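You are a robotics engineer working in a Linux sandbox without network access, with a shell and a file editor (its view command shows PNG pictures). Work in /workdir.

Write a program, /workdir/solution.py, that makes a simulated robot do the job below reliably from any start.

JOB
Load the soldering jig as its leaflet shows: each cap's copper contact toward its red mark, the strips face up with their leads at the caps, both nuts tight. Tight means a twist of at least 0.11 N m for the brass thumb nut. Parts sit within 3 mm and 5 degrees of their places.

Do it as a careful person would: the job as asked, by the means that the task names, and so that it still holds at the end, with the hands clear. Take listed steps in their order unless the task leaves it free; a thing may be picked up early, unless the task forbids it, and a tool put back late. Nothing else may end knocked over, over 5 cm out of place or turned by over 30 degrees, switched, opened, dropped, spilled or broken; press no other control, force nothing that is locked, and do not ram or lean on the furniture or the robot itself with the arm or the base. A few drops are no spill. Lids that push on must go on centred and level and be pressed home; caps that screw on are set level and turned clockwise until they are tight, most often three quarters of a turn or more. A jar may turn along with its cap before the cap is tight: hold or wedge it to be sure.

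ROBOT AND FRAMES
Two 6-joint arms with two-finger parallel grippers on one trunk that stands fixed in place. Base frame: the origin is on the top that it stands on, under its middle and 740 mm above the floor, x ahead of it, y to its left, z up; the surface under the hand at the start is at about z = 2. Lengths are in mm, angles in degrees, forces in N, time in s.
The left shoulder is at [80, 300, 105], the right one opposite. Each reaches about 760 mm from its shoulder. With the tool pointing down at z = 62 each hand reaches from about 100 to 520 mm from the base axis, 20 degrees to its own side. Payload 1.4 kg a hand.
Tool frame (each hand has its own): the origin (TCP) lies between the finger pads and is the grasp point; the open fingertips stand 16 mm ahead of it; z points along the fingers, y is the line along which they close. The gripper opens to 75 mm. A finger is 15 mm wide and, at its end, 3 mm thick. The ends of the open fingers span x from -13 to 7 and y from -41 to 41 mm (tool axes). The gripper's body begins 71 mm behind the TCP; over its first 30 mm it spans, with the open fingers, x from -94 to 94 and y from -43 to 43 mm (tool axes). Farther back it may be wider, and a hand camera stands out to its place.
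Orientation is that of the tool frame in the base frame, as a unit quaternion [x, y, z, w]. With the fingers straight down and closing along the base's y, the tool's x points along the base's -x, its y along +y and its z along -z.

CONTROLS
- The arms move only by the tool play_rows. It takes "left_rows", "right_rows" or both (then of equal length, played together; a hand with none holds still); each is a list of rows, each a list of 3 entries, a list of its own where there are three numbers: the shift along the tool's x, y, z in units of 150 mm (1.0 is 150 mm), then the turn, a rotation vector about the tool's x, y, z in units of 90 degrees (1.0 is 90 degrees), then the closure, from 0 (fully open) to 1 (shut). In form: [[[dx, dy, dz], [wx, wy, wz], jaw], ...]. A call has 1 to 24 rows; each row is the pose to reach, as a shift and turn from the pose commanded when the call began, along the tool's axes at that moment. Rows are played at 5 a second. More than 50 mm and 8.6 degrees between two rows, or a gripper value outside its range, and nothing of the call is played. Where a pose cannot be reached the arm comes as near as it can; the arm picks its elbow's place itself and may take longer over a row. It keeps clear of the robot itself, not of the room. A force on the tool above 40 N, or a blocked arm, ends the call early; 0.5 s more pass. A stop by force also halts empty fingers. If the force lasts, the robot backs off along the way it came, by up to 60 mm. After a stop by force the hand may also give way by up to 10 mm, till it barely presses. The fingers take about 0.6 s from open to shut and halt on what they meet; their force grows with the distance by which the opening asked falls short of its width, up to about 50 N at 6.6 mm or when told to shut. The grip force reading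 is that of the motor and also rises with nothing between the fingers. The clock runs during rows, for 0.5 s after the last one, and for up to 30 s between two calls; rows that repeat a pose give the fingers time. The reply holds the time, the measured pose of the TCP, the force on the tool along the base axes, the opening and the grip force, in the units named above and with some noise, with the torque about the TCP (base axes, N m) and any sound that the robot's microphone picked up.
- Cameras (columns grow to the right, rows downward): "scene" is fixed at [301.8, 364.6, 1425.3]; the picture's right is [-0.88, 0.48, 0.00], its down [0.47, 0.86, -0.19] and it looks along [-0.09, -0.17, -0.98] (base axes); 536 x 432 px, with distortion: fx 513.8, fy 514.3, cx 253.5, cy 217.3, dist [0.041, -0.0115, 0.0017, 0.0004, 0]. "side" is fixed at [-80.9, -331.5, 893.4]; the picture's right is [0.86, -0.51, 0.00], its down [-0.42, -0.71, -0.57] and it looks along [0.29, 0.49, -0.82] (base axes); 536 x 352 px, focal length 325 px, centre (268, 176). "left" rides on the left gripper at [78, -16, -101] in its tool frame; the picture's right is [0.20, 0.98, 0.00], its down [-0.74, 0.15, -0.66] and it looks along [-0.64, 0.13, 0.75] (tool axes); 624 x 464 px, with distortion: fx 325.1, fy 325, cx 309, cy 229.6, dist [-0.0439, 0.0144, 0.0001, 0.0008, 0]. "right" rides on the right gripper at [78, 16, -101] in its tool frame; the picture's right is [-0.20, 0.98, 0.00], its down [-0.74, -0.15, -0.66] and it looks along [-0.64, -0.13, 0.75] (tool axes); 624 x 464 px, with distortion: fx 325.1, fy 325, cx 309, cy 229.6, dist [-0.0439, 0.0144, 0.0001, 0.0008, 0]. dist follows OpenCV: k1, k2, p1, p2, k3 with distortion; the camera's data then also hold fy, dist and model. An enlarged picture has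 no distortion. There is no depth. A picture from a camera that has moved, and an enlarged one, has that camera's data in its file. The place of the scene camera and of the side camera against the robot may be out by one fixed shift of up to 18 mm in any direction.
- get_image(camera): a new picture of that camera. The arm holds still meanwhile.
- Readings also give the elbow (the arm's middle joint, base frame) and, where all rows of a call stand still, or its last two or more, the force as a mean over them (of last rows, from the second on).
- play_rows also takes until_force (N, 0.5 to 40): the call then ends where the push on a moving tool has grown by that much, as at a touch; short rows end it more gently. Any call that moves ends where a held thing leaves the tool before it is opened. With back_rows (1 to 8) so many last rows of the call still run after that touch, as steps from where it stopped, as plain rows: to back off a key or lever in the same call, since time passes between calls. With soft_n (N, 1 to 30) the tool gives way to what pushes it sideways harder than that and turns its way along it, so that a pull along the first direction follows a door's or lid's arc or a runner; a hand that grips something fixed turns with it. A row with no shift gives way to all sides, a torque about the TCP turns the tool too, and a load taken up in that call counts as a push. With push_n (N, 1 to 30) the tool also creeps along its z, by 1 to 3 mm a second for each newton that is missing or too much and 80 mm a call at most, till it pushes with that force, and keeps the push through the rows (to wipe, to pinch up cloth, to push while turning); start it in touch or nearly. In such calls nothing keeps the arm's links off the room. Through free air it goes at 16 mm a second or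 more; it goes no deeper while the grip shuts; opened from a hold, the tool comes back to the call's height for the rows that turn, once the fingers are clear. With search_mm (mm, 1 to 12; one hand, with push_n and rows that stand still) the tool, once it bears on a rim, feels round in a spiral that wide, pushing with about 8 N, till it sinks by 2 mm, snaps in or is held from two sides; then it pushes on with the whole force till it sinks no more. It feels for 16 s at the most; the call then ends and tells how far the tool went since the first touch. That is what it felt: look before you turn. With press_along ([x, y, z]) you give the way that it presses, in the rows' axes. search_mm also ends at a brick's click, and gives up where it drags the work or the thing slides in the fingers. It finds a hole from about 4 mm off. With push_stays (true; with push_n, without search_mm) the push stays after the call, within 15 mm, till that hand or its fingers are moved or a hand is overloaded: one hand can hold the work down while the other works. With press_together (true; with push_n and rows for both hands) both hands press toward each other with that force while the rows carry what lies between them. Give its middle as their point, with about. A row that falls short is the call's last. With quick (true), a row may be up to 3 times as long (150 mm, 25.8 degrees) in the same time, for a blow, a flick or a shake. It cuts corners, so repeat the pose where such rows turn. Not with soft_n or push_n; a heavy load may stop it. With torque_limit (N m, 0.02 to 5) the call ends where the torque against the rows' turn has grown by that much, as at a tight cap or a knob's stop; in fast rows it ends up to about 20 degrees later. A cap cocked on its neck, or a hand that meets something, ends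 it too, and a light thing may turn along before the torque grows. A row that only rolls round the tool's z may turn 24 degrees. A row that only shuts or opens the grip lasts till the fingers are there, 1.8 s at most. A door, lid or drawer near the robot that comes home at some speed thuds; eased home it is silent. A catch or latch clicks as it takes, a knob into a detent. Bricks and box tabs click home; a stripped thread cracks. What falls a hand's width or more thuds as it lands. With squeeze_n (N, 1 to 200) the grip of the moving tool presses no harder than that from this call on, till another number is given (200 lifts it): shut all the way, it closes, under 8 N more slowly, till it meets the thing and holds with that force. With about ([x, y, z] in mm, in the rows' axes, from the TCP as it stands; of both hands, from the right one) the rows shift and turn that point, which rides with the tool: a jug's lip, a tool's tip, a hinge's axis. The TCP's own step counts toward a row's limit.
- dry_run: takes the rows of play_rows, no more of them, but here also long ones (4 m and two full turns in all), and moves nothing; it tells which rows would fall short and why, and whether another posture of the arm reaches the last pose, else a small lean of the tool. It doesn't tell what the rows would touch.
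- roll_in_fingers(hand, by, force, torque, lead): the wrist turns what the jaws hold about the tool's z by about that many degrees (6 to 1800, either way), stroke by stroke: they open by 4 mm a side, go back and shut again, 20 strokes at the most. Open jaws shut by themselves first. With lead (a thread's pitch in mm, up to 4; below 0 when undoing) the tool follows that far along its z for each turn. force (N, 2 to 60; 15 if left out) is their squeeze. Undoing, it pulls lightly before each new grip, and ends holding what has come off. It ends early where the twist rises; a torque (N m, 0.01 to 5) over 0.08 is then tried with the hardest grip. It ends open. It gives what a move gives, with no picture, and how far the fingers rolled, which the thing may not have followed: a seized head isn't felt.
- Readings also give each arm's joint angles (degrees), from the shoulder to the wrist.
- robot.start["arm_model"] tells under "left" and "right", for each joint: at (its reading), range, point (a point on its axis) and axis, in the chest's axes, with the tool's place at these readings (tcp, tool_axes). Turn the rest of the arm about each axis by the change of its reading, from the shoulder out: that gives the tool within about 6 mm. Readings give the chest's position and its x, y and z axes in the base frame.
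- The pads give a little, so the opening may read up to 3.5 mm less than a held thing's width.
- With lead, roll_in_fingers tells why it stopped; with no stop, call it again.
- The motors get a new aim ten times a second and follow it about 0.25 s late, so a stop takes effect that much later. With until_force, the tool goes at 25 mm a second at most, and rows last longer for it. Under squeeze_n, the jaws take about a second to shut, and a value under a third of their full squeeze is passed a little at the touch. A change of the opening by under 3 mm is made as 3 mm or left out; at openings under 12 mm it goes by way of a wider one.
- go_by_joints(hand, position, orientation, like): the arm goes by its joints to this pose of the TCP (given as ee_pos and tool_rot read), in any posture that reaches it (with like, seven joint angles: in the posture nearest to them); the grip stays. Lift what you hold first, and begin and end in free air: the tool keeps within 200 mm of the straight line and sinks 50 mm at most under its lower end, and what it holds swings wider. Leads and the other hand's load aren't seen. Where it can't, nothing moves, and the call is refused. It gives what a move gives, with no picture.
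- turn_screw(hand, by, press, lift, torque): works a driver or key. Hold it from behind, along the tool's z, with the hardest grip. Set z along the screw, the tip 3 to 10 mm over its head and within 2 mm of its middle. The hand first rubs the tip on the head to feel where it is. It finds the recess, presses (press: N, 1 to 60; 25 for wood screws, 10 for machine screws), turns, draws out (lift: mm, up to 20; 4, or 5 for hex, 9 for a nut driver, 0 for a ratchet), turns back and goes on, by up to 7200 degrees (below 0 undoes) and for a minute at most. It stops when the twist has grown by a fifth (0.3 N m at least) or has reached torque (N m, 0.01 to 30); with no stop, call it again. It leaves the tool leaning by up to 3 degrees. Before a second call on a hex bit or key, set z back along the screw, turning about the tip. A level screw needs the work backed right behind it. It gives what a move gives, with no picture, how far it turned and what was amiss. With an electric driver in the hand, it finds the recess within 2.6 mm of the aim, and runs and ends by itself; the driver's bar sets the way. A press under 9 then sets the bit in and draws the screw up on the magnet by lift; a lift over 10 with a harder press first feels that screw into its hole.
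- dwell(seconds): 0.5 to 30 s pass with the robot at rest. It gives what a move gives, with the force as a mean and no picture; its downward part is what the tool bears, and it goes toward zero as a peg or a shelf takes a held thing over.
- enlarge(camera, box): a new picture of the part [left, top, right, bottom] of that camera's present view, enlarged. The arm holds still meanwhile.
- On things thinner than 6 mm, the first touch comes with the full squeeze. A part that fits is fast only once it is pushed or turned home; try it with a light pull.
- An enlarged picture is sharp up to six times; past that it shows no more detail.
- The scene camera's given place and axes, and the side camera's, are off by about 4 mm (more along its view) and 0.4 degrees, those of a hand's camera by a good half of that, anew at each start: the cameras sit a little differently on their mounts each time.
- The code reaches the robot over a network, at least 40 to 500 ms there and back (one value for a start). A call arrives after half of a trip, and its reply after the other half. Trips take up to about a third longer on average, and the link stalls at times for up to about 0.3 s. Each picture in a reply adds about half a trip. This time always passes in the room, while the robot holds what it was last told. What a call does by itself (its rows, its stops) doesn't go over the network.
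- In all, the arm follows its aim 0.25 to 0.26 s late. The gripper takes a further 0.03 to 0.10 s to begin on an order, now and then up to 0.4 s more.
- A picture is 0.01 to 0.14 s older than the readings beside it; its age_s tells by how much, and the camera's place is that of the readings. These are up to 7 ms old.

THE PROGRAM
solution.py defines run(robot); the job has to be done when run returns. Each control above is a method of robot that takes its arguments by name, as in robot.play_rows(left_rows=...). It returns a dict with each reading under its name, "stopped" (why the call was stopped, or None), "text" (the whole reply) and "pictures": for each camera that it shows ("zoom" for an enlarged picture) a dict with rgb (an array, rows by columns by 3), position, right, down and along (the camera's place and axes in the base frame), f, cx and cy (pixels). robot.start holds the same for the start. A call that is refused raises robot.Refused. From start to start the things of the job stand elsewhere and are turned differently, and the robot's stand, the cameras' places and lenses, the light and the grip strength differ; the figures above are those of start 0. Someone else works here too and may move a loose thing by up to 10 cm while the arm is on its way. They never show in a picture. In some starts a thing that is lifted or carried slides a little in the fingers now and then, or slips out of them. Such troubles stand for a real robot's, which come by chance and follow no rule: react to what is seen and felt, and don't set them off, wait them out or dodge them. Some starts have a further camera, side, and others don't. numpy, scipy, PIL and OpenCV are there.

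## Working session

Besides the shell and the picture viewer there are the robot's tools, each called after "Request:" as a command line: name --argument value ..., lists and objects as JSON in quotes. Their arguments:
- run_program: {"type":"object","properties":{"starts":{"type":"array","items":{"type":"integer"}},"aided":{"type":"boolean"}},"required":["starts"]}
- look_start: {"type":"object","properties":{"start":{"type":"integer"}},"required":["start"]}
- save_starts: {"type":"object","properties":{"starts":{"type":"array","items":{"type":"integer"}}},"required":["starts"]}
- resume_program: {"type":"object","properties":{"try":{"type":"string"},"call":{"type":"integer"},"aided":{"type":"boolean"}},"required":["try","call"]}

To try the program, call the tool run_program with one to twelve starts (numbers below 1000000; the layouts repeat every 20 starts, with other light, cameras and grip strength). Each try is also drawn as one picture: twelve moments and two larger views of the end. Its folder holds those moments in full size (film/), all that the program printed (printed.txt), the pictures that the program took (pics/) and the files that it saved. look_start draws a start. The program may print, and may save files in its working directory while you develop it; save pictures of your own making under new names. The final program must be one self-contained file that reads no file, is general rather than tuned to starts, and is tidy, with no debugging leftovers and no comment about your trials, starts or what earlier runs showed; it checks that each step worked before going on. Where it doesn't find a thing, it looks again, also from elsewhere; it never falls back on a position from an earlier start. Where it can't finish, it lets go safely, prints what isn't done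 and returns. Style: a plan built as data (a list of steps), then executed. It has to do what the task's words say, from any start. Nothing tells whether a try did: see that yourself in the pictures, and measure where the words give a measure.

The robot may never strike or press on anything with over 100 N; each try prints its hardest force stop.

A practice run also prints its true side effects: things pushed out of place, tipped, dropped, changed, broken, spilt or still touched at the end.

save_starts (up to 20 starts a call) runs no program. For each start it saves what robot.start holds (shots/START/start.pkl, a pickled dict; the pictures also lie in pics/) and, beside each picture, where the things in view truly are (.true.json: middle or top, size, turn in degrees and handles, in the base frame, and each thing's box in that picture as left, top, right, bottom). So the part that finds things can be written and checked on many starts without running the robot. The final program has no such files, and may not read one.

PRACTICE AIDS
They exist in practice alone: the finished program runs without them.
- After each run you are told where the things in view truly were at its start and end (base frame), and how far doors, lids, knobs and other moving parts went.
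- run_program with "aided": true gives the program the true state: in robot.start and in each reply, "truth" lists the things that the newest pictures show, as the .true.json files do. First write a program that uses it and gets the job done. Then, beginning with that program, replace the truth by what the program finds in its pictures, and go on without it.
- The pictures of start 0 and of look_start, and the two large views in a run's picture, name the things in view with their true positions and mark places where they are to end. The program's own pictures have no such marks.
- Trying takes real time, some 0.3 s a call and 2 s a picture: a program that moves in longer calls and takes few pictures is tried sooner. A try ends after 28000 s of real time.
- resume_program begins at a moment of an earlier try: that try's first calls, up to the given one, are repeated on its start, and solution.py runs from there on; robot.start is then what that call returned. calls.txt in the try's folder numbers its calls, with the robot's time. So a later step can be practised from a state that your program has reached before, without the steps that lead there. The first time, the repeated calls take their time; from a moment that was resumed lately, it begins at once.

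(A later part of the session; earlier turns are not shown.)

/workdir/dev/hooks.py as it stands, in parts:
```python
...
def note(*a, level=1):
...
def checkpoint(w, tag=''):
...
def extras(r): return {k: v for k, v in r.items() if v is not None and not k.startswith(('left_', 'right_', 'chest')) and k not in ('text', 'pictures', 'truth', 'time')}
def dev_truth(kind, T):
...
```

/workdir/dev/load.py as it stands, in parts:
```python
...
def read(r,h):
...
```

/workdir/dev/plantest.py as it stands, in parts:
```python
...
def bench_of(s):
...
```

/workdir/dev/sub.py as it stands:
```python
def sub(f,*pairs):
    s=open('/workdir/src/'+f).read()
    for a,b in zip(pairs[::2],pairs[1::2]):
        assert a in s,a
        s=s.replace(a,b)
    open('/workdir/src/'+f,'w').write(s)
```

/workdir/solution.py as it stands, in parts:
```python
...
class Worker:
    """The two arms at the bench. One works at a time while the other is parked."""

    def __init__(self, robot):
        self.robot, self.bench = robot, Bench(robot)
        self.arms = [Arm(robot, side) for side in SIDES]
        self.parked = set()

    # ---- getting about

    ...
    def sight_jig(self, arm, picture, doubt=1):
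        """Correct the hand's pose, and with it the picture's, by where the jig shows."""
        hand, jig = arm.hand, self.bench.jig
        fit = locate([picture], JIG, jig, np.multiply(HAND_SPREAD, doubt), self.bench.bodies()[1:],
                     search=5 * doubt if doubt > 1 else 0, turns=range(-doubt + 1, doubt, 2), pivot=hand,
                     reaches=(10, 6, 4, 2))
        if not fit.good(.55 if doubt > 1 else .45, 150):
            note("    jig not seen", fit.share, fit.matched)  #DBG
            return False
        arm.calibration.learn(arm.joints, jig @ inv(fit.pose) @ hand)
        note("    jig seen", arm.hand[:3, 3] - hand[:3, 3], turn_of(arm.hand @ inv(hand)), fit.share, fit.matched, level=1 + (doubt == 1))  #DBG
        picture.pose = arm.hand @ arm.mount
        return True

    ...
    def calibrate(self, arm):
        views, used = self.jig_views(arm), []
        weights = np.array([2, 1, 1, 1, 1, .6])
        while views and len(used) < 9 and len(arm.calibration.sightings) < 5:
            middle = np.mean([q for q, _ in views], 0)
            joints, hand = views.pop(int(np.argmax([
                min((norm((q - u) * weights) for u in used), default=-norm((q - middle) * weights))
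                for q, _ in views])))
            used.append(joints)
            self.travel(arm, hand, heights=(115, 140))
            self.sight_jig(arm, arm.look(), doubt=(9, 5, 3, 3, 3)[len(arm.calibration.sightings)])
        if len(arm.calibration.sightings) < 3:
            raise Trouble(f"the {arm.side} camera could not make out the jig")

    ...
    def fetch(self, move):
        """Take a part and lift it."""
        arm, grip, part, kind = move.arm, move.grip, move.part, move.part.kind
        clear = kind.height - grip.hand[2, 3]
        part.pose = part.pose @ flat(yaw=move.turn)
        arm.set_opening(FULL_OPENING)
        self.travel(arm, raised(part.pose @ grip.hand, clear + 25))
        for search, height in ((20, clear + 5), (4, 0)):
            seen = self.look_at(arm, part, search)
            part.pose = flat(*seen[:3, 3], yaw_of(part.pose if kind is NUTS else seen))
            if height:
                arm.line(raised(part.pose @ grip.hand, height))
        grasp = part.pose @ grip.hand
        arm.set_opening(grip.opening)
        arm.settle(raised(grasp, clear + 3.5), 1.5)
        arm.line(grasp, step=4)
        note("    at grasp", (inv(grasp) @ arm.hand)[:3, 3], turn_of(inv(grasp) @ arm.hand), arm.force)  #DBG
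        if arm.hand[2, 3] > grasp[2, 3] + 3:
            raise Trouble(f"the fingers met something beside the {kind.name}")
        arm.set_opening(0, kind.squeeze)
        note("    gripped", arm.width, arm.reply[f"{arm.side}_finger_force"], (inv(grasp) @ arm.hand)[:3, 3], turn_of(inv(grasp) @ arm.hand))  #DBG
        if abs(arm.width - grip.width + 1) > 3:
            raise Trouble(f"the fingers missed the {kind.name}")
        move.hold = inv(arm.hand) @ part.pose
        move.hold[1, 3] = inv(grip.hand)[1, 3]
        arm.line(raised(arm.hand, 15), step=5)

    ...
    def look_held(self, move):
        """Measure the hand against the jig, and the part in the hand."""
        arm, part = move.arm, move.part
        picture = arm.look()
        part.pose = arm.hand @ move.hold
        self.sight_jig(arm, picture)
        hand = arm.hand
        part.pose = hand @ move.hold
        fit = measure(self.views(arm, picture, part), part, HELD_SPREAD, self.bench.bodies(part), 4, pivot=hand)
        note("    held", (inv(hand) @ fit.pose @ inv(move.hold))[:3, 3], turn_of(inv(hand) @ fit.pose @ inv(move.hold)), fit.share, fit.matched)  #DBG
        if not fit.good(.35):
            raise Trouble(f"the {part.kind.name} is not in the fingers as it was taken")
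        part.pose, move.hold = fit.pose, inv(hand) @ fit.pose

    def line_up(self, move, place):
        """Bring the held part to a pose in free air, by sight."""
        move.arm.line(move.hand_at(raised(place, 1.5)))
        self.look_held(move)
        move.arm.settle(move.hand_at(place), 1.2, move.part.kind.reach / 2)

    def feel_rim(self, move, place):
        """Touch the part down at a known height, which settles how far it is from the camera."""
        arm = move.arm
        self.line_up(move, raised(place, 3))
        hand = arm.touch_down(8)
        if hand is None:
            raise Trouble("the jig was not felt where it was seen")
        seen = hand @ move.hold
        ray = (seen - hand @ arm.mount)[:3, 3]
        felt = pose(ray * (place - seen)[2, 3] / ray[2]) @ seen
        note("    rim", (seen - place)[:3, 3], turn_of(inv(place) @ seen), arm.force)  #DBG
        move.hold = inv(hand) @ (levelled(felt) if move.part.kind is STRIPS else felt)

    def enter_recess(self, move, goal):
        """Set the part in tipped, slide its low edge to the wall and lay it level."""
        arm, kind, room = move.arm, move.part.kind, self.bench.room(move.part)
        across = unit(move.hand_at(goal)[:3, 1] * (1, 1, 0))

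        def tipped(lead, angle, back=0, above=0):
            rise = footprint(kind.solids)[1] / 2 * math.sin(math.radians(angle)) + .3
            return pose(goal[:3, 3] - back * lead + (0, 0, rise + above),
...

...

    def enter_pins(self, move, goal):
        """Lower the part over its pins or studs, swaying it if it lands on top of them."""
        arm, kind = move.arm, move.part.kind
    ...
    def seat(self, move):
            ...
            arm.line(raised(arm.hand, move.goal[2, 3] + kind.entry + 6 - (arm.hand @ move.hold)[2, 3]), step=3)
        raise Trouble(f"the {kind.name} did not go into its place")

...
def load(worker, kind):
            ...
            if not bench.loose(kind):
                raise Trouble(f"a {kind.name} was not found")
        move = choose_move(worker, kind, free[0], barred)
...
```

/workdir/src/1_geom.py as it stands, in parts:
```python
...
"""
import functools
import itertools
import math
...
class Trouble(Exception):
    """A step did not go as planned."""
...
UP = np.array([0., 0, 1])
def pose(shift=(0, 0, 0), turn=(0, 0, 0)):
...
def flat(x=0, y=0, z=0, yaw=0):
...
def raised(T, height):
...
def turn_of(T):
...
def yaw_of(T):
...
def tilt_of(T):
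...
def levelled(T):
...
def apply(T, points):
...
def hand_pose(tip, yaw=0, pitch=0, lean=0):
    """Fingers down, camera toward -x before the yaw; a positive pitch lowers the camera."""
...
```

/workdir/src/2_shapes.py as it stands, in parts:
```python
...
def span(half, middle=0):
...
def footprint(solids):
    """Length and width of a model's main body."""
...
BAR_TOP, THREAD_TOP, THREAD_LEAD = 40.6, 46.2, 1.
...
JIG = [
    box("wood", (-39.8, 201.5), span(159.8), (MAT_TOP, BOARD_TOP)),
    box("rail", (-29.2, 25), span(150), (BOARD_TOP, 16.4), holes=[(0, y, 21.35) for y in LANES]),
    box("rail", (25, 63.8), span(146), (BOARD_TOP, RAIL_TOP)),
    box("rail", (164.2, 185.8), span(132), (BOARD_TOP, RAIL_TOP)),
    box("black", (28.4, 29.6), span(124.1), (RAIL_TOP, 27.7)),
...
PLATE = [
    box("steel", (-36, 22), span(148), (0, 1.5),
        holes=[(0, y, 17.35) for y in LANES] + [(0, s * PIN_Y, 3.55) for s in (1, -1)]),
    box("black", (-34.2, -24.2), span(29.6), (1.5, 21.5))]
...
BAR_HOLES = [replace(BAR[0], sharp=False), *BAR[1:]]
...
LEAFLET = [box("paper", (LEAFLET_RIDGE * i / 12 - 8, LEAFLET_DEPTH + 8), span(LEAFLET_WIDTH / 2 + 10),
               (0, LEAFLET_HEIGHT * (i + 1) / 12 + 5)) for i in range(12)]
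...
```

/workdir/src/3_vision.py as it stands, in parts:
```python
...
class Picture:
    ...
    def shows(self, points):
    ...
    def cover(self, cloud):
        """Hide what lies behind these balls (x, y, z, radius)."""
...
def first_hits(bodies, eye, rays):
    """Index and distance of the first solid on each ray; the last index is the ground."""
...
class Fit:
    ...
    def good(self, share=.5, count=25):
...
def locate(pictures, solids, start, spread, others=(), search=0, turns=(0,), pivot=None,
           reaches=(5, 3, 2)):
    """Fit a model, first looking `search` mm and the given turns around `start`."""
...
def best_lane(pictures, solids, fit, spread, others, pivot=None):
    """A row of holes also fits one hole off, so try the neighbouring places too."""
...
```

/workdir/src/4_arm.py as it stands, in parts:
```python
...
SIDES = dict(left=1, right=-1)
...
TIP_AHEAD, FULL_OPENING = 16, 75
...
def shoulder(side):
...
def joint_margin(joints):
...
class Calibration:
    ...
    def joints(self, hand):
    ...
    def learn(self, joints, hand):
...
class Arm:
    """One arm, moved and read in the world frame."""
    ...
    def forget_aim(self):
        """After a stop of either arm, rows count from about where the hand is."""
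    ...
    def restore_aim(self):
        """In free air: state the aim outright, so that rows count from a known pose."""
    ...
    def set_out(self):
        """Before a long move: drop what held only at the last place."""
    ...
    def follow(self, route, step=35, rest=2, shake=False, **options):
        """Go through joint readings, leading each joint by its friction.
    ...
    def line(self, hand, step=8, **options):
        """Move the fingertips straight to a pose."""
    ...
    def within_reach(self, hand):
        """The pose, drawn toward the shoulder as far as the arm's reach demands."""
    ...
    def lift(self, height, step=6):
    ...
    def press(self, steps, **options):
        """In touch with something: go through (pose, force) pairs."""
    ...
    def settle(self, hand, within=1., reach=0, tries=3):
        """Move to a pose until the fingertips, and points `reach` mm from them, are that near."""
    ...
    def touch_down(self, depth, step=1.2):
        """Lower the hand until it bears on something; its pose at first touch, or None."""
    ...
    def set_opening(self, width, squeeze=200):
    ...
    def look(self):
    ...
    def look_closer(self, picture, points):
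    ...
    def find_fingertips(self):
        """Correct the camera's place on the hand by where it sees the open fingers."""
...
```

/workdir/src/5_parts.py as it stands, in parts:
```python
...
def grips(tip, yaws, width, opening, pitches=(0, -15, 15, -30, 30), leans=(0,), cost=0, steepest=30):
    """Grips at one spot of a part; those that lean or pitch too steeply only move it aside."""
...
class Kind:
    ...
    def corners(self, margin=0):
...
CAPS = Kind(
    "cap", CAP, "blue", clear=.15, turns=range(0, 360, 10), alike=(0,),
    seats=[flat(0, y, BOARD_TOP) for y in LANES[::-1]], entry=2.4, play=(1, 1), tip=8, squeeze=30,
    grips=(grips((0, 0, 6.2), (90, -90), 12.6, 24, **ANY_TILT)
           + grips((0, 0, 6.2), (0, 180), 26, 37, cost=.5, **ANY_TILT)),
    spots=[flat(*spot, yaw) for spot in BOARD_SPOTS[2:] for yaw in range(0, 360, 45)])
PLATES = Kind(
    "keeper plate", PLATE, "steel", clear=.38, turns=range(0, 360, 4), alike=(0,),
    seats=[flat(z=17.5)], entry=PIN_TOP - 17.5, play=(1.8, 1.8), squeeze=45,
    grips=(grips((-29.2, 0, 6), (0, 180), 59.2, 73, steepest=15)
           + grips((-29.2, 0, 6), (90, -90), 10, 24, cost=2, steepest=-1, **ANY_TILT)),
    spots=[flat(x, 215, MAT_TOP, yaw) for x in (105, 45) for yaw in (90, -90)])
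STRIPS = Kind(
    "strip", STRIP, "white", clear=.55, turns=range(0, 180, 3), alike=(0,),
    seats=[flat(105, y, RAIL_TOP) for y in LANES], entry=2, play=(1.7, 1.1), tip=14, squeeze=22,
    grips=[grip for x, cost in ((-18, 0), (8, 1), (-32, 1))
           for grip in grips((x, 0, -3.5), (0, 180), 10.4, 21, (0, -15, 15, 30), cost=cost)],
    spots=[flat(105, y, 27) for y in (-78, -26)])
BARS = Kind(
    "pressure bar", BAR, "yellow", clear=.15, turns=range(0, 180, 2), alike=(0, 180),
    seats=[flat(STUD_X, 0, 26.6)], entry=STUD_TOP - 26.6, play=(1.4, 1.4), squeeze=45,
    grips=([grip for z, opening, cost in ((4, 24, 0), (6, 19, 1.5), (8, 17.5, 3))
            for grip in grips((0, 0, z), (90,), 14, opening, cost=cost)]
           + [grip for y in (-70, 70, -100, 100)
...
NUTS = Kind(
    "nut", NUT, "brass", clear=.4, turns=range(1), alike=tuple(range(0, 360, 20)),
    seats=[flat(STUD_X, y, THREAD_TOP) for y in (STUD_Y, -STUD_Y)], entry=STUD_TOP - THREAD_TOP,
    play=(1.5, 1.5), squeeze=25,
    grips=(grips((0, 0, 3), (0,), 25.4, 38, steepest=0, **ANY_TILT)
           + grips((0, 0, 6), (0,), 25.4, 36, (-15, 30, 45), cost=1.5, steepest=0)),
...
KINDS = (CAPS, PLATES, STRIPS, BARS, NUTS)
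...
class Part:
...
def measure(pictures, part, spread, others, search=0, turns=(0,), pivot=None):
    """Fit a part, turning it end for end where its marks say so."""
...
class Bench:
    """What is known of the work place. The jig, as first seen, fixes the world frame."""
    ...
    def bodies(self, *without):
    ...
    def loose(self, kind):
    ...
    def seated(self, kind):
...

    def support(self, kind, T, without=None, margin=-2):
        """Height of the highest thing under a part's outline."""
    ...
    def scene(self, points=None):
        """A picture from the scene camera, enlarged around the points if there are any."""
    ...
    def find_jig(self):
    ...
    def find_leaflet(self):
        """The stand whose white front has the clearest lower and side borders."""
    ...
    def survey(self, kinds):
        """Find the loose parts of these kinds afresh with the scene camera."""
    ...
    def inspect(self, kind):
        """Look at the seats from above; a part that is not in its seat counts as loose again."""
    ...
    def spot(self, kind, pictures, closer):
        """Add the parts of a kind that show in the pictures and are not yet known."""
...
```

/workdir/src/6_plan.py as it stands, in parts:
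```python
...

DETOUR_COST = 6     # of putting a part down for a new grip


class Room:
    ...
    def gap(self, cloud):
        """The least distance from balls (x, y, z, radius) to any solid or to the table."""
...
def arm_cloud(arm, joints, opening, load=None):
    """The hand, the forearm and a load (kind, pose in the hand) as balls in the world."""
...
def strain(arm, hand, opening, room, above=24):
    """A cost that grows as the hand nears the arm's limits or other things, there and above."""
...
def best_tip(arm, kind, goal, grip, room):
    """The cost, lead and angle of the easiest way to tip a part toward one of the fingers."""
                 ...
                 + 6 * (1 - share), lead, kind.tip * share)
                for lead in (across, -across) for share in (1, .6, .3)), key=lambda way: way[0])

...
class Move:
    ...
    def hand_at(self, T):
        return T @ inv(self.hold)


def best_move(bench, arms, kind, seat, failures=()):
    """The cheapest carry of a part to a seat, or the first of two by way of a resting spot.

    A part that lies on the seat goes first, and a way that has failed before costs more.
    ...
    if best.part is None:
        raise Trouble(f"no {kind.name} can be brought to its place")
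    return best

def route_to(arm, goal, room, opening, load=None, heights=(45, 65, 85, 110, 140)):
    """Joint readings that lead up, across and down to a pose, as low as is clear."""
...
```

View /workdir/runs/026_start1/film.png

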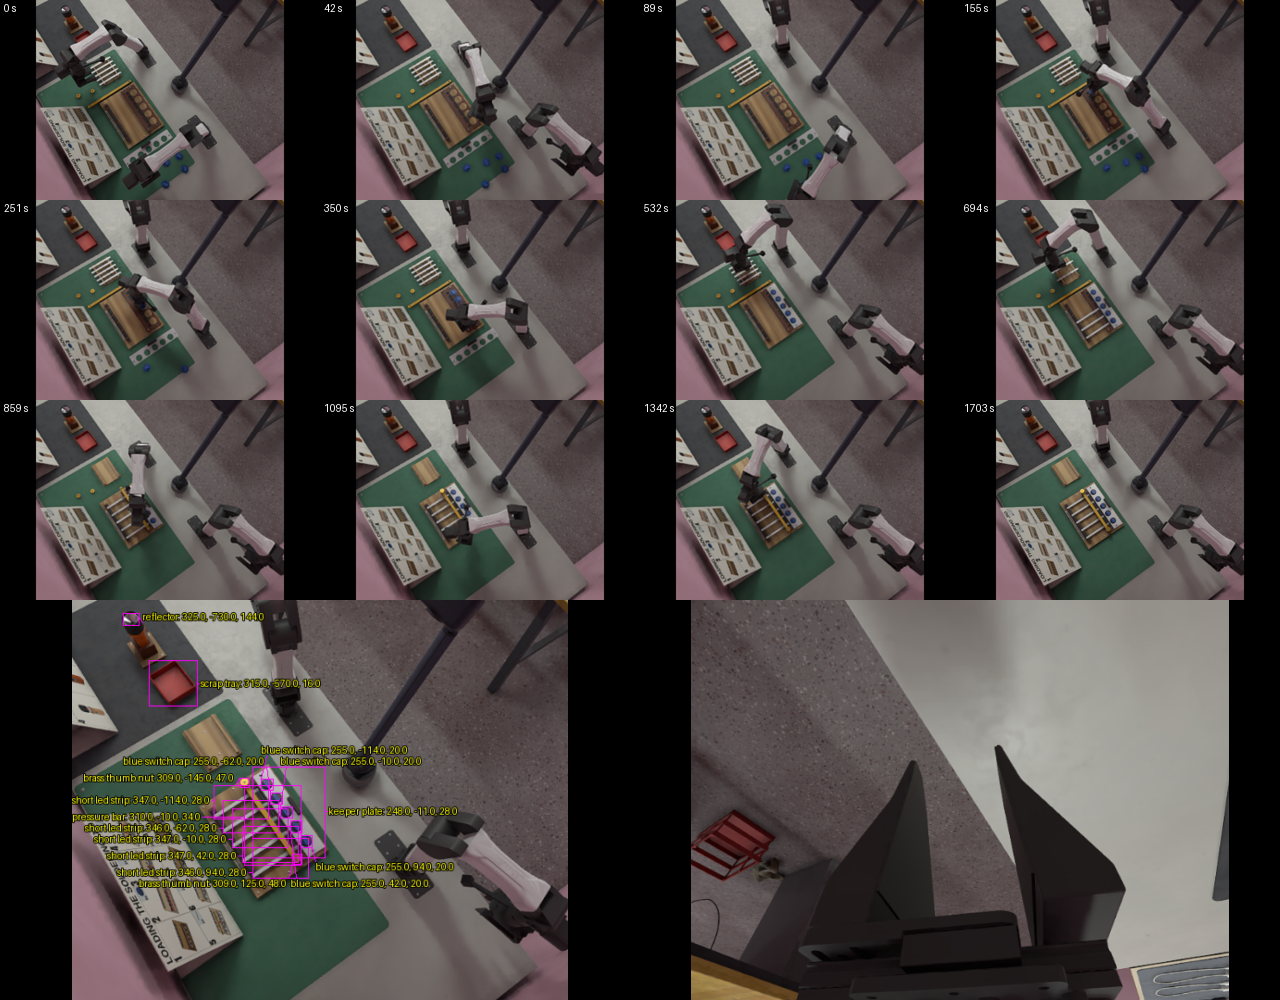

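```bash
cd /workdir && df -h . | tail -1 && du -sh runs && cat > src/7_skills.py <<'EOF'
# ------------------------------------------------------------------------------ skills

HAND_SPREAD = (3, 3, 3, .6, .6, .6)         # of a calibrated hand about its expected pose
LYING_SPREAD = (10, 10, 1.5, .5, .5, 10)    # of a part that lies on something
HELD_SPREAD = (4, .4, 2, 1, 4, 1)           # of a part in the fingers, in the hand's axes
SWAY = np.array([.5, 1, 1, 0, -1, -1, -.5, 0])
NUDGES = ((0, 0), (0, 0), (.9, 0), (-.9, 0), (0, .9), (0, -.9))     # for each try at a seat
SNUG, TIGHT = .1, .2                        # N m on a nut; the job asks for 0.11


class Worker:
    """The two arms at the bench. One works at a time while the other is parked."""

    def __init__(self, robot):
        self.robot, self.bench = robot, Bench(robot)
        self.arms = [Arm(robot, side) for side in SIDES]
        self.parked = set()

    # ---- getting about

    def park(self, arm):
        """Draw the arm in and swing it out to its own side."""
        if arm in self.parked:
            return
        arm.set_out()
        drawn_in, home = (hand_pose(apply(flat(*shoulder(arm.side)[:2], 0, azimuth), (200, 0, 130)), azimuth)
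                          for azimuth in (np.clip(arm.joints[0], -45, 45), 105 * SIDES[arm.side]))
        route = [arm.calibration.joints(drawn_in)]
        if self.bench.leaflet is not None:
            route = route_to(arm, drawn_in, self.bench.room(), round(arm.width))
        arm.follow(route + [arm.calibration.joints(home)], rest=0)
        arm.forget_aim()
        self.parked.add(arm)

    def park_all(self):
        for arm in self.arms:
            self.park(arm)

    def travel(self, arm, hand, move=None, **options):
        """Go to a pose by a clear route; with a move, its part is in the fingers."""
        for other in self.arms:
            if other is not arm:
                self.park(other)
        self.parked.discard(arm)
        arm.set_out()
        room, load = self.bench.room(move and move.part), move and (move.part.kind, move.hold)
        arm.follow(route_to(arm, hand, room, round(arm.width), load, **options))

    def withdraw(self):
        """Let go, lift and park whichever hand is at work."""
        for arm in self.arms:
            if arm not in self.parked:
                arm.set_opening(min(arm.width + 10, FULL_OPENING))
                arm.lift(30)
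                self.park(arm)

    # ---- looking about

    def safe_views(self, arm, xs, ys, marks):
        """Hand poses high over the mat, with their joints and the marks that each one shows."""
        room, picture = self.bench.room(), arm.look()
        for x, y, yaw, pitch in itertools.product(xs, ys, range(-150, 181, 30), (-15, 15)):
            hand = self.bench.jig @ hand_pose((x, y, 115), yaw, pitch)
            joints, picture.pose = arm.calibration.joints(hand), hand @ arm.mount
            if joint_margin(joints) > 5 and room.gap(arm_cloud(arm, joints, FULL_OPENING)) > 30:
                yield hand, joints, picture.shows(marks) & (norm(marks - picture.eye, axis=1) < 480)

    def sight_jig(self, arm, picture, doubt=1):
        """Correct the hand's pose, and with it the picture's, by where the jig shows."""
        hand, jig, others = arm.hand, self.bench.jig, self.bench.bodies()[1:]
        spread = np.multiply(HAND_SPREAD, doubt)
        fit = locate([picture], JIG, jig, spread, others, search=5 * doubt if doubt > 1 else 0,
                     turns=range(1 - doubt, doubt, 2), pivot=hand, reaches=(10, 6, 4, 2))
        if doubt > 1:
            fit = best_lane([picture], JIG, fit, spread, others, hand)
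        note("    jig seen" if fit.good(.55 if doubt > 1 else .45, 150) else "    jig NOT seen", (jig @ inv(fit.pose) @ hand - hand)[:3, 3], turn_of(jig @ inv(fit.pose)), fit.share, fit.matched, level=1 + (doubt == 1))  #DBG
        if fit.good(.55 if doubt > 1 else .45, 150):
            arm.calibration.learn(arm.joints, jig @ inv(fit.pose) @ hand)
            picture.pose = arm.hand @ arm.mount

    def calibrate(self, arm):
        """Sight the jig in postures that differ as much as they can."""
        marks = apply(self.bench.jig, [(x, y, 20) for x in (-20, 45, 175) for y in range(-130, 131, 26)])
        views = [(hand, joints * (2, 1, 1, 1, 1, .6)) for hand, joints, shown
                 in self.safe_views(arm, (-60, 20, 100), range(-260, 261, 65), marks) if shown.mean() > .45]
        sightings, used = arm.calibration.sightings, []
        while views and len(used) < 9 and len(sightings) < 5:
            middle = np.mean([posture for _, posture in views], 0)
            novelty = [min((norm(posture - other) for other in used), default=-norm(posture - middle))
                       for _, posture in views]
            hand, posture = views.pop(int(np.argmax(novelty)))
            used.append(posture)
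            self.travel(arm, hand, heights=(115, 140))
            self.sight_jig(arm, arm.look(), doubt=(9, 5, 3, 3, 3)[len(sightings)])
        if len(sightings) < 3:
            raise Trouble(f"the {arm.side} camera could not make out the jig")

    def take_stock(self):
        """Look afresh for all parts that are not yet in their seats."""
        self.park_all()
        self.bench.survey([kind for kind in KINDS if self.bench.free_seats(kind)])

    def search(self, kind):
        """Look for missing parts with the hands' cameras, first where the scene camera is blind."""
        bench = self.bench
        marks = apply(bench.jig, list(itertools.product(*(range(*ends, 30) for ends in bench.AREA), [10])))
        eye = bench.overview.eye
        blind = first_hits([(LEAFLET, bench.leaflet)], eye, marks - eye)[1] < 1
        worth = np.where(blind | ~bench.overview.shows(marks), 5., 1)
        views = [(arm, hand, shown) for arm in self.arms for hand, _, shown
                 in self.safe_views(arm, range(-60, 341, 80), range(-450, 451, 100), marks)]
        for _ in range(12):
            arm, hand, shown = max(views, key=lambda view: worth @ view[2])
            worth[shown] /= 20
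            arm.set_opening(FULL_OPENING)
            self.travel(arm, hand, heights=(115, 140))
            picture = arm.look()
            bench.spot(kind, [picture], lambda points: [arm.look_closer(picture, points)])
            if bench.loose(kind):
                return
        raise Lost(f"a {kind.name} was not found")

    # ---- taking

    def views(self, arm, picture, part):
        """The pictures from the hand that measure a part best."""
        if part.kind in (PLATES, BARS):
            return [picture]
        middle = apply(arm.hand, (15, 0, 0)) if part.kind is STRIPS else part.pose[:3, 3]
        close = arm.look_closer(picture, middle + [(x, y, 0) for x in span(42) for y in span(42)])
        return [picture, close] if part.kind is STRIPS else [close]

    def look_at(self, arm, part, roughly):
        """Measure a lying part with the hand's camera, which cannot make out the bar's ends."""
        kind, picture, others = part.kind, arm.look(), self.bench.bodies(part)
        if roughly:
            fit = measure([picture], part, LYING_SPREAD, others, 20, (-6, 0, 6))
        else:
            fit = measure(self.views(arm, picture, part), part, LYING_SPREAD, others, 4)
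        if kind is PLATES and roughly:
            fit = best_lane([picture], PLATE, fit, LYING_SPREAD, others)
        change = inv(part.pose) @ fit.pose
        note("    looked", kind.name, change[:3, 3], turn_of(change), fit.share, fit.matched)  #DBG
        if kind is BARS:
            fit.pose = fit.pose @ flat(y=-change[1, 3])
        if not fit.good() or (abs(change[0, 3]) > 6 if kind is BARS else norm(change[:2, 3]) > 25):
            raise Trouble(f"the {kind.name} is not where it was")
        part.pose = flat(*fit.pose[:3, 3], yaw_of(part.pose if kind is NUTS else fit.pose))

    def fetch(self, move):
        """Take a part and lift it."""
        arm, grip, part, kind = move.arm, move.grip, move.part, move.part.kind
        part.pose, room = move.origin, self.bench.room(part)

        def over(height):
            return arm.within_reach(raised(part.pose @ grip.hand, kind.height - grip.hand[2, 3] + height))

        near = arm.calibration.joints(over(12))
        arm.set_opening(max([grip.opening] + [opening for opening in (40, 55, FULL_OPENING)
                                              if room.gap(arm_cloud(arm, near, opening)) > 5]))
        self.travel(arm, over(25))
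        self.look_at(arm, part, roughly=True)
        change = inv(move.origin) @ part.pose
        if ((norm(change[:2, 3]) > 6 or abs(yaw_of(change)) > 10)
                and strain(arm, part.pose @ grip.hand, grip.opening, room) == np.inf):
            raise Trouble(f"the {kind.name} lies otherwise than it did")
        arm.line(over(12))
        self.look_at(arm, part, roughly=False)
        grasp = part.pose @ grip.hand
        arm.set_opening(grip.opening)
        arm.settle(over(6), 1.5)
        arm.line(grasp, step=4)
        note("    at grasp", (inv(grasp) @ arm.hand)[:3, 3], turn_of(inv(grasp) @ arm.hand), arm.force)  #DBG
        if arm.hand[2, 3] > grasp[2, 3] + 3:
            raise Trouble(f"the fingers met something beside the {kind.name}")
        arm.set_opening(0, kind.squeeze)
        note("    gripped", arm.width, arm.reply[f"{arm.side}_finger_force"], (inv(grasp) @ arm.hand)[:3, 3], turn_of(inv(grasp) @ arm.hand))  #DBG
        move.check_grip()
        move.hold = inv(arm.hand) @ part.pose
        move.hold[1, 3] = inv(grip.hand)[1, 3]
        arm.lift(15, 5)
        move.check_grip()

    # ---- placing

    def look_held(self, move):
        """Measure the hand against the jig, and the part in the hand."""
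        arm, part, others = move.arm, move.part, self.bench.bodies(move.part)
        move.check_grip()
        picture = arm.look()
        part.pose = arm.hand @ move.hold
        self.sight_jig(arm, picture)
        hand = arm.hand
        part.pose = hand @ move.hold
        pictures = self.views(arm, picture, part)
        if part.kind is BARS:
            above = self.bench.scene(apply(part.pose, BARS.corners(15)))
            holes = locate([above], BAR_HOLES, part.pose, (3, 8, .3, .1, .1, .5), others, 14)
            note("    holes", (inv(part.pose) @ holes.pose)[:3, 3], holes.matched, holes.share)  #DBG
            if holes.matched >= 8:
                part.pose = part.pose @ flat(y=(inv(part.pose) @ holes.pose)[1, 3])
            above.cover(arm_cloud(arm, arm.joints, round(arm.width)))
            pictures.append(above)
        fit = measure(pictures, part, HELD_SPREAD, others, 0 if part.kind is BARS else 4, pivot=hand)
        note("    held", (inv(hand) @ fit.pose @ inv(move.hold))[:3, 3], turn_of(inv(hand) @ fit.pose @ inv(move.hold)), fit.share, fit.matched)  #DBG
        if not fit.good(.35):
            raise Trouble(f"the {part.kind.name} is not in the fingers as it was taken")
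        part.pose, move.hold = fit.pose, inv(hand) @ fit.pose

    def line_up(self, move, place):
        """Bring the held part to a pose in free air, by sight."""
        move.arm.line(move.hand_at(raised(place, 1.5)))
        self.look_held(move)
        move.arm.settle(move.hand_at(place), 1.2, move.part.kind.reach / 2)

    def feel_rim(self, move, place):
        """Touch the part down at a known height, which settles how far it is from the camera."""
        arm, kind = move.arm, move.part.kind
        self.line_up(move, raised(place, 3))
        hand = arm.touch_down(8)
        if hand is None:
            raise Trouble("the jig was not felt where it was seen")
        seen, eye = hand @ move.hold, (hand @ arm.mount)[:3, 3]
        nearest = np.clip(apply(inv(seen), eye)[0], *span(np.ptp(footprint(kind.solids)) / 2))
        ray = apply(seen, (nearest, 0, 0)) - eye
        felt = pose(ray * (place - seen)[2, 3] / ray[2]) @ seen
        note("    rim", (seen - place)[:3, 3], turn_of(inv(place) @ seen), arm.force)  #DBG
        move.hold = inv(hand) @ (levelled(felt) if kind is STRIPS else felt)

    def enter_recess(self, move, goal):
        """Set the part in tipped, slide its low edge to the wall and lay it level."""
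        arm, kind = move.arm, move.part.kind
        _, lead, angle = best_tip(arm, kind, move.goal, move.grip, self.bench.room(move.part))
        along, tilt = np.cross(UP, lead), functools.partial(tipped, kind, goal, lead)
        self.feel_rim(move, pose(kind.entry * UP - 3.5 * lead) @ goal)
        arm.settle(move.hand_at(tilt(angle, 1.8, 4)), 1.2, kind.reach / 2)
        steps = [(tilt(angle, 1.8, above), 0 * UP) for above in (2.7, 1.3, 0)]
        if kind is STRIPS:
            steps += [(tilt(angle, 1.8), push * along - 2 * UP) for push in 3.5 * SWAY]
        steps += [(tilt(angle), push * lead - 1.5 * UP) for push in (0, 1, 2, 3, 3)]
        steps += [(tilt(angle * t), 3 * lead - 2 * UP) for t in np.linspace(1, 0, 7)]
        steps += [(goal, push * way - 2.5 * UP) for way in (along, lead) for push in 2 * SWAY]
        arm.press([(move.hand_at(T), force) for T, force in steps + [(goal, -4 * UP)]], rest=3)
        off = inv(goal) @ arm.unloaded_hand @ move.hold
        note("    entered", lead, angle, off[:3, 3], turn_of(off), arm.force, dev_truth(kind, goal))  #DBG
        return off[2, 3] < .1

    def enter_pins(self, move, goal):
        """Lower the part over its pins or studs, swaying it if it lands on top of them."""
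        arm, kind = move.arm, move.part.kind
        self.line_up(move, raised(goal, kind.entry + 3))
        hand = arm.touch_down(10, 1.5)
        if hand is not None:
            note("    blocked", (inv(goal) @ hand @ move.hold)[:3, 3], arm.force, dev_truth(kind, goal))  #DBG
            arm.press([(hand, push * way - 2.5 * UP) for way in np.eye(3)[:2] for push in 2 * SWAY])
            if arm.touch_down(5, 1.5) is not None:
                return False
        self.look_held(move)
        off = inv(goal) @ move.part.pose
        note("    engaged", off[:3, 3], turn_of(off), arm.force, dev_truth(kind, goal))  #DBG
        if off[2, 3] > kind.entry - 3.5 or tilt_of(off) > 1.3 + 40 / kind.reach:
            return False
        arm.line(raised(arm.hand, min(0, 3 - off[2, 3])), step=3)
        hand = arm.touch_down(7)
        note("    landed", None if hand is None else (inv(goal) @ hand @ move.hold)[:3, 3], arm.force, dev_truth(kind, goal))  #DBG
        return hand is None or (hand @ move.hold - goal)[2, 3] < 3

    def seat(self, move):
        arm, kind = move.arm, move.part.kind
        self.travel(arm, move.hand_at(raised(move.goal, kind.entry + 14)), move)
        enter = self.enter_recess if kind.tip else self.enter_pins
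        for nudge in NUDGES:
            if enter(move, flat(*nudge) @ move.goal):
                move.part.seat = move.seat
                return self.let_go(move, move.goal)
            arm.lift((move.goal - arm.hand @ move.hold)[2, 3] + kind.entry + 6, 3)
        raise Trouble(f"the {kind.name} did not go into its place")

    def set_down(self, move, place):
        self.travel(move.arm, move.hand_at(raised(place, 16)), move)
        move.check_grip()
        move.arm.settle(move.hand_at(raised(place, 7)), 2)
        move.arm.touch_down(14, 1.5)
        self.let_go(move, place)

    def let_go(self, move, place):
        move.part.pose, move.hold = place, None
        move.arm.set_opening(move.grip.opening)
        move.arm.lift(move.part.kind.height - move.grip.hand[2, 3] + 12)

    def back_out(self, move):
        """After a mishap: put back what is still held, and take the hand away."""
        if move.hold is not None and move.arm.width > move.grip.width - 4:
            try:
                move.arm.lift(15)
                self.set_down(move, move.origin)
            except Trouble:
                if move.hold is not None and move.arm.width > move.grip.width - 4:
                    move.arm.touch_down(90, 3)
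        self.withdraw()

    # ---- screwing

    def reach_nut(self, nut):
        """Put open fingers around a nut on its stud; the arm and the yaws of its stroke."""
        arm, yaws = best_stroke(self.bench, self.arms, nut)
        arm.set_opening(SCREW_OPENING)
        self.travel(arm, raised(screw_pose(nut, yaws[0]), 22))
        self.sight_jig(arm, arm.look())
        arm.settle(raised(screw_pose(nut, yaws[0]), 14), 1.5)
        arm.line(screw_pose(nut, yaws[0]), step=4)
        return arm, yaws

    def stroke(self, arm, nut, yaws, squeeze, twist):
        """Turn the nut through the yaws and go back open.

        Gives the angle at which the nut withstood the twist, or infinity if it never did.
        """
        def route(yaws):
            return [arm.calibration.joints(screw_pose(nut, yaw)) for yaw in yaws]

        arm.set_opening(0, squeeze)
        if abs(arm.width - NUTS.grips[0].width + 1) > 3:
            raise Trouble("the fingers missed the nut")
        start, withstood = yaw_of(arm.hand), False
        before = arm.torque[2]  #DBG
        try:
            arm.follow(route(yaws[1:]), rest=1, torque_limit=twist)
        except Stopped:
            withstood = "torque" in (arm.reply["stopped"] or "")
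            if not withstood:
                raise
        turned = (start - yaw_of(arm.hand) + 90) % 360 - 90
        note("    stroke", twist, turned, withstood, (arm.hand - screw_pose(nut, 0))[:3, 3], arm.width, arm.force, before, arm.torque[2], nut.pose[2, 3], extras(arm.reply).keys() - {"stopped"}, dev_truth(NUTS, nut.pose))  #DBG
        nut.pose[2, 3] = max(BAR_TOP, nut.pose[2, 3] - THREAD_LEAD * turned / 360)
        arm.set_opening(SCREW_OPENING)
        arm.restore_aim()
        arm.follow(route(np.linspace(yaws[0] - turned, yaws[0], int(abs(turned) / 7) + 2)))
        return turned if withstood else np.inf


EOF
cat > src/8_run.py <<'EOF'
# ------------------------------------------------------------------------------- steps

def get_ready(worker):
    """Find the jig, the leaflet and the parts, and calibrate both arms."""
    for arm in worker.arms:
        worker.park(arm)
        arm.find_fingertips()
    worker.bench.find_jig()
    worker.bench.find_leaflet()
    worker.take_stock()
    for arm in worker.arms[::-1]:
        worker.calibrate(arm)


def load(worker, kind):
    """Fill every seat of a kind, and see from above that it is filled."""
    bench, failures = worker.bench, []
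    worker.take_stock()
    for _ in range(10 + 3 * len(kind.seats)):
        if not bench.loose(kind):
            worker.take_stock()
        if not bench.loose(kind):
            worker.search(kind)
        move = None
        try:
            move = best_move(bench, worker.arms, kind, bench.free_seats(kind)[0], failures)
            note("move", kind.name, move.seat, move.arm.side, move.cost, apply(inv(bench.jig), move.origin[:3, 3]), move.grip.width, move.grip.hand[2, :2])  #DBG
            worker.fetch(move)
            if move.seat is None:
                worker.set_down(move, move.goal)
            else:
                worker.seat(move)
        except (Trouble, worker.robot.Refused) as trouble:
            print(f"Trying again: {trouble}")
            note("TROUBLE", kind.name, trouble, level=0)  #DBG
            if move:
                failures.append(move)
                worker.back_out(move)
            worker.take_stock()
        if not bench.free_seats(kind):
            worker.park_all()
            bench.inspect(kind)
        if not bench.free_seats(kind):
            return
        checkpoint(worker, kind.name)  #DBG
    raise Trouble(f"too many tries with a {kind.name} failed")


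def run_down(worker, arm, nut, yaws):
    for _ in range(int(3500 / np.ptp(yaws))):
        if worker.stroke(arm, nut, yaws, 20, SNUG) < np.inf and nut.pose[2, 3] < BAR_TOP + 2.5:
            return
    raise Trouble("a nut does not come down on the bar")


def tighten(worker, arm, nut, yaws):
    """Turn slowly with the hardest grip, until a new stroke meets the full twist at once."""
    for attempt in range(16):
        if worker.stroke(arm, nut, yaws[0] - .8 * np.arange(22), 200, TIGHT) < 4:
            return
        if attempt % 4 == 3:
            run_down(worker, arm, nut, yaws)
    raise Trouble("a nut does not get tight")


def screw(worker, seat, *stages):
    """Take hold of a nut on its stud and go through the stages, anew if the hand is disturbed."""
    nut = next(part for part in worker.bench.seated(NUTS) if part.seat == seat)
    for tries_left in (2, 1, 0):
        try:
            arm, yaws = worker.reach_nut(nut)
            for stage in stages:
                stage(worker, arm, nut, yaws)
            return arm.lift(22)
        except (Trouble, worker.robot.Refused) as trouble:
            note("TROUBLE nut", trouble, level=0)  #DBG
            if not tries_left:
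                raise
            print(f"Trying again: {trouble}")
            worker.withdraw()


def check_all(worker):
    worker.park_all()
    for kind in KINDS:
        worker.bench.inspect(kind)
        if worker.bench.free_seats(kind):
            raise Trouble(f"a {kind.name} is not seen in its place")


PLAN = [
    ("find the parts and calibrate", get_ready),
    ("set the caps in their pockets", load, CAPS),
    ("lay the keeper plate on its pins", load, PLATES),
    ("lay the strips in their slots", load, STRIPS),
    ("lay the pressure bar on its studs", load, BARS),
    ("put the nuts on the studs", load, NUTS),
    ("run the left nut down", screw, 0, run_down),
    ("run the right nut down and tighten it", screw, 1, run_down, tighten),
    ("tighten the left nut", screw, 0, tighten),
    ("try the right nut again", screw, 1, tighten),
    ("draw the hands back and check the loaded jig", check_all),
]


def run(robot):
    worker = Worker(robot)
    for done, (name, step, *arguments) in enumerate(PLAN):
        try:
            step(worker, *arguments)
        except (Trouble, robot.Refused) as trouble:
            print(f"Stopped: {trouble}. Not done:", "; ".join(entry[0] for entry in PLAN[done:]))
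            with contextlib.suppress(Trouble, robot.Refused):
                worker.withdraw()
            return
        print("Done:", name)
EOF
python3 - <<'EOF'
exec(open('/workdir/dev/sub.py').read())
sub('1_geom.py','import functools\n','import contextlib\nimport functools\n')
sub('7_skills.py','raise Lost(','raise Trouble(')
sub('5_parts.py','''    def support(self''','''    def free_seats(self, kind):
        return sorted(set(range(len(kind.seats))) - {p.seat for p in self.seated(kind)})

    def support(self''')
sub('6_plan.py','''for share in (1, .6, .3))''','''for share in (.3, .6, 1))''',
'''        return T @ inv(self.hold)
''','''        return T @ inv(self.hold)

    def check_grip(self):
        if abs(self.arm.width - self.grip.width + 1) > 3:
            raise Trouble(f"the fingers do not hold the {self.part.kind.name}")
''',
'''def route_to(''','''def screw_pose(nut, yaw):
    return hand_pose(nut.pose[:3, 3] + 4.5 * UP, yaw)


def best_stroke(bench, arms, nut):
    """The arm that turns a nut most easily, and the clockwise run of yaws that it goes through."""
    room, yaws = bench.room(nut), -7. * np.arange(74)
    costs = [[strain(arm, screw_pose(nut, yaw), SCREW_OPENING, room) for yaw in yaws] for arm in arms]
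    for count in (22, 14, 7):
        runs = np.lib.stride_tricks.sliding_window_view(costs, count, axis=1).sum(2)
        if runs.min() < np.inf:
            arm, first = np.unravel_index(runs.argmin(), runs.shape)
            return arms[arm], yaws[first:first + count]
    raise Trouble("neither hand can turn the nut")


def route_to(''',
'''DETOUR_COST = 6     # of putting a part down for a new grip
''','''DETOUR_COST = 6     # of putting a part down for a new grip
SCREW_OPENING = 44
''')
EOF
cat dev/load.py; cat > /tmp/t1.py <<'EOF'
import sys
sys.argv=sys.argv[:1]
exec(open('dev/plantest.py').read().split("if __name__")[0])
for s in range(20):
    w=bench_of(s); b=w.bench
    for k in KINDS:
        b.parts=[p for p in b.parts if p.kind is not k]+[Part(k,b.jig@T,i) for i,T in enumerate(k.seats)]
    o=[]
    for n in b.seated(NUTS):
        a,y=best_stroke(b,w.arms,n); q=np.array([a.calibration.joints(screw_pose(n,v)) for v in y])
        o.append((a.side,len(y),y[0],round(min(map(joint_margin,q))),q[[0,-1],5].round()))
    print(s,b.jig[:2,3],*o)
EOF
OPENBLAS_NUM_THREADS=1 python3 /tmp/t1.py
```

```text
/dev/vda        252G  3.3G   78G   5% /
1.4G	runs
import glob,pickle,json,time,sys
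for f in sorted(glob.glob('/workdir/src/[0-9]_*.py')): exec(compile(open(f).read(),f,'exec'))
exec(open("/workdir/dev/hooks.py").read()); DEV["fits"]=False; DEV["out"]="/tmp"
exec(open('/workdir/dev/mont.py').read())
np.set_printoptions(precision=2,suppress=True,linewidth=170)
br=lambda im,g=1.6:np.clip(im*float(g),0,255).astype(np.uint8)
def read(r,h):
    T=pose(r[h+'_ee_pos']); T[:3,:3]=Rotation.from_quat(r[h+'_tool_rot']).as_matrix(); return T
0 [205.5 140. ] ('left', 22, np.float64(-252.0), 15, array([-103.,   26.])) ('left', 22, np.float64(-0.0), 18, array([-50.,  84.]))
1 [255.5 -10. ] ('left', 22, np.float64(-0.0), 14, array([-31., 104.])) ('right', 22, np.float64(-217.0), 15, array([-103.,   31.]))
2 [255.5 190. ] ('left', 22, np.float64(-245.0), 19, array([-99.,  32.])) ('left', 22, np.float64(-0.0), 19, array([-40.,  95.]))
3 [255.5 140. ] ('left', 22, np.float64(-252.0), 14, array([-104.,   28.])) ('left', 22, np.float64(-14.0), 13, array([-32., 105.]))
4 [205.5 140. ] ('left', 22, np.float64(-252.0), 15, array([-103.,   26.])) ('left', 22, np.float64(-0.0), 18, array([-50.,  84.]))
5 [256.5 -10. ] ('left', 22, np.float64(-0.0), 14, array([-31., 104.])) ('right', 22, np.float64(-217.0), 15, array([-103.,   31.]))
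6 [255.5 190. ] ('left', 22, np.float64(-245.0), 19, array([-99.,  32.])) ('left', 22, np.float64(-0.0), 19, array([-40.,  95.]))
7 [255.5 -10. ] ('left', 22, np.float64(-0.0), 14, array([-31., 104.])) ('right', 22, np.float64(-217.0), 15, array([-103.,   31.]))
8 [205.5 140. ] ('left', 22, np.float64(-252.0), 15, array([-103.,   26.])) ('left', 22, np.float64(-0.0), 18, array([-50.,  84.]))
9 [255.5 140. ] ('left', 22, np.float64(-252.0), 14, array([-104.,   28.])) ('left', 22, np.float64(-14.0), 13, array([-32., 105.]))
10 [255.5  90. ] ('left', 22, np.float64(-266.0), 17, array([-101.,   31.])) ('right', 22, np.float64(-203.0), 13, array([-105.,   32.]))
11 [255.5 -10. ] ('left', 22, np.float64(-0.0), 14, array([-31., 104.])) ('right', 22, np.float64(-217.0), 15, array([-103.,   31.]))
12 [255.5  90. ] ('left', 22, np.float64(-266.0), 17, array([-101.,   31.])) ('right', 22, np.float64(-203.0), 13, array([-105.,   32.]))
13 [205.5 140. ] ('left', 22, np.float64(-252.0), 15, array([-103.,   26.])) ('left', 22, np.float64(-0.0), 18, array([-50.,  84.]))
14 [255.5  40. ] ('left', 22, np.float64(-273.0), 13, array([-105.,   29.])) ('right', 22, np.float64(-210.0), 15, array([-103.,   32.]))
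15 [255.5 140. ] ('left', 22, np.float64(-252.0), 14, array([-104.,   28.])) ('left', 22, np.float64(-14.0), 13, array([-32., 105.]))
16 [255.5  90. ] ('left', 22, np.float64(-266.0), 17, array([-101.,   31.])) ('right', 22, np.float64(-203.0), 13, array([-105.,   32.]))
17 [255.5  90. ] ('left', 22, np.float64(-266.0), 17, array([-101.,   31.])) ('right', 22, np.float64(-203.0), 13, array([-105.,   32.]))
18 [255.5 -10. ] ('left', 22, np.float64(-0.0), 14, array([-31., 104.])) ('right', 22, np.float64(-217.0), 15, array([-103.,   31.]))
19 [256.5  40. ] ('left', 22, np.float64(-273.0), 13, array([-105.,   29.])) ('right', 22, np.float64(-210.0), 15, array([-103.,   32.]))
```

```bash
cd /workdir && python3 build.py dev/full.py
```

```text
1866 lines
```

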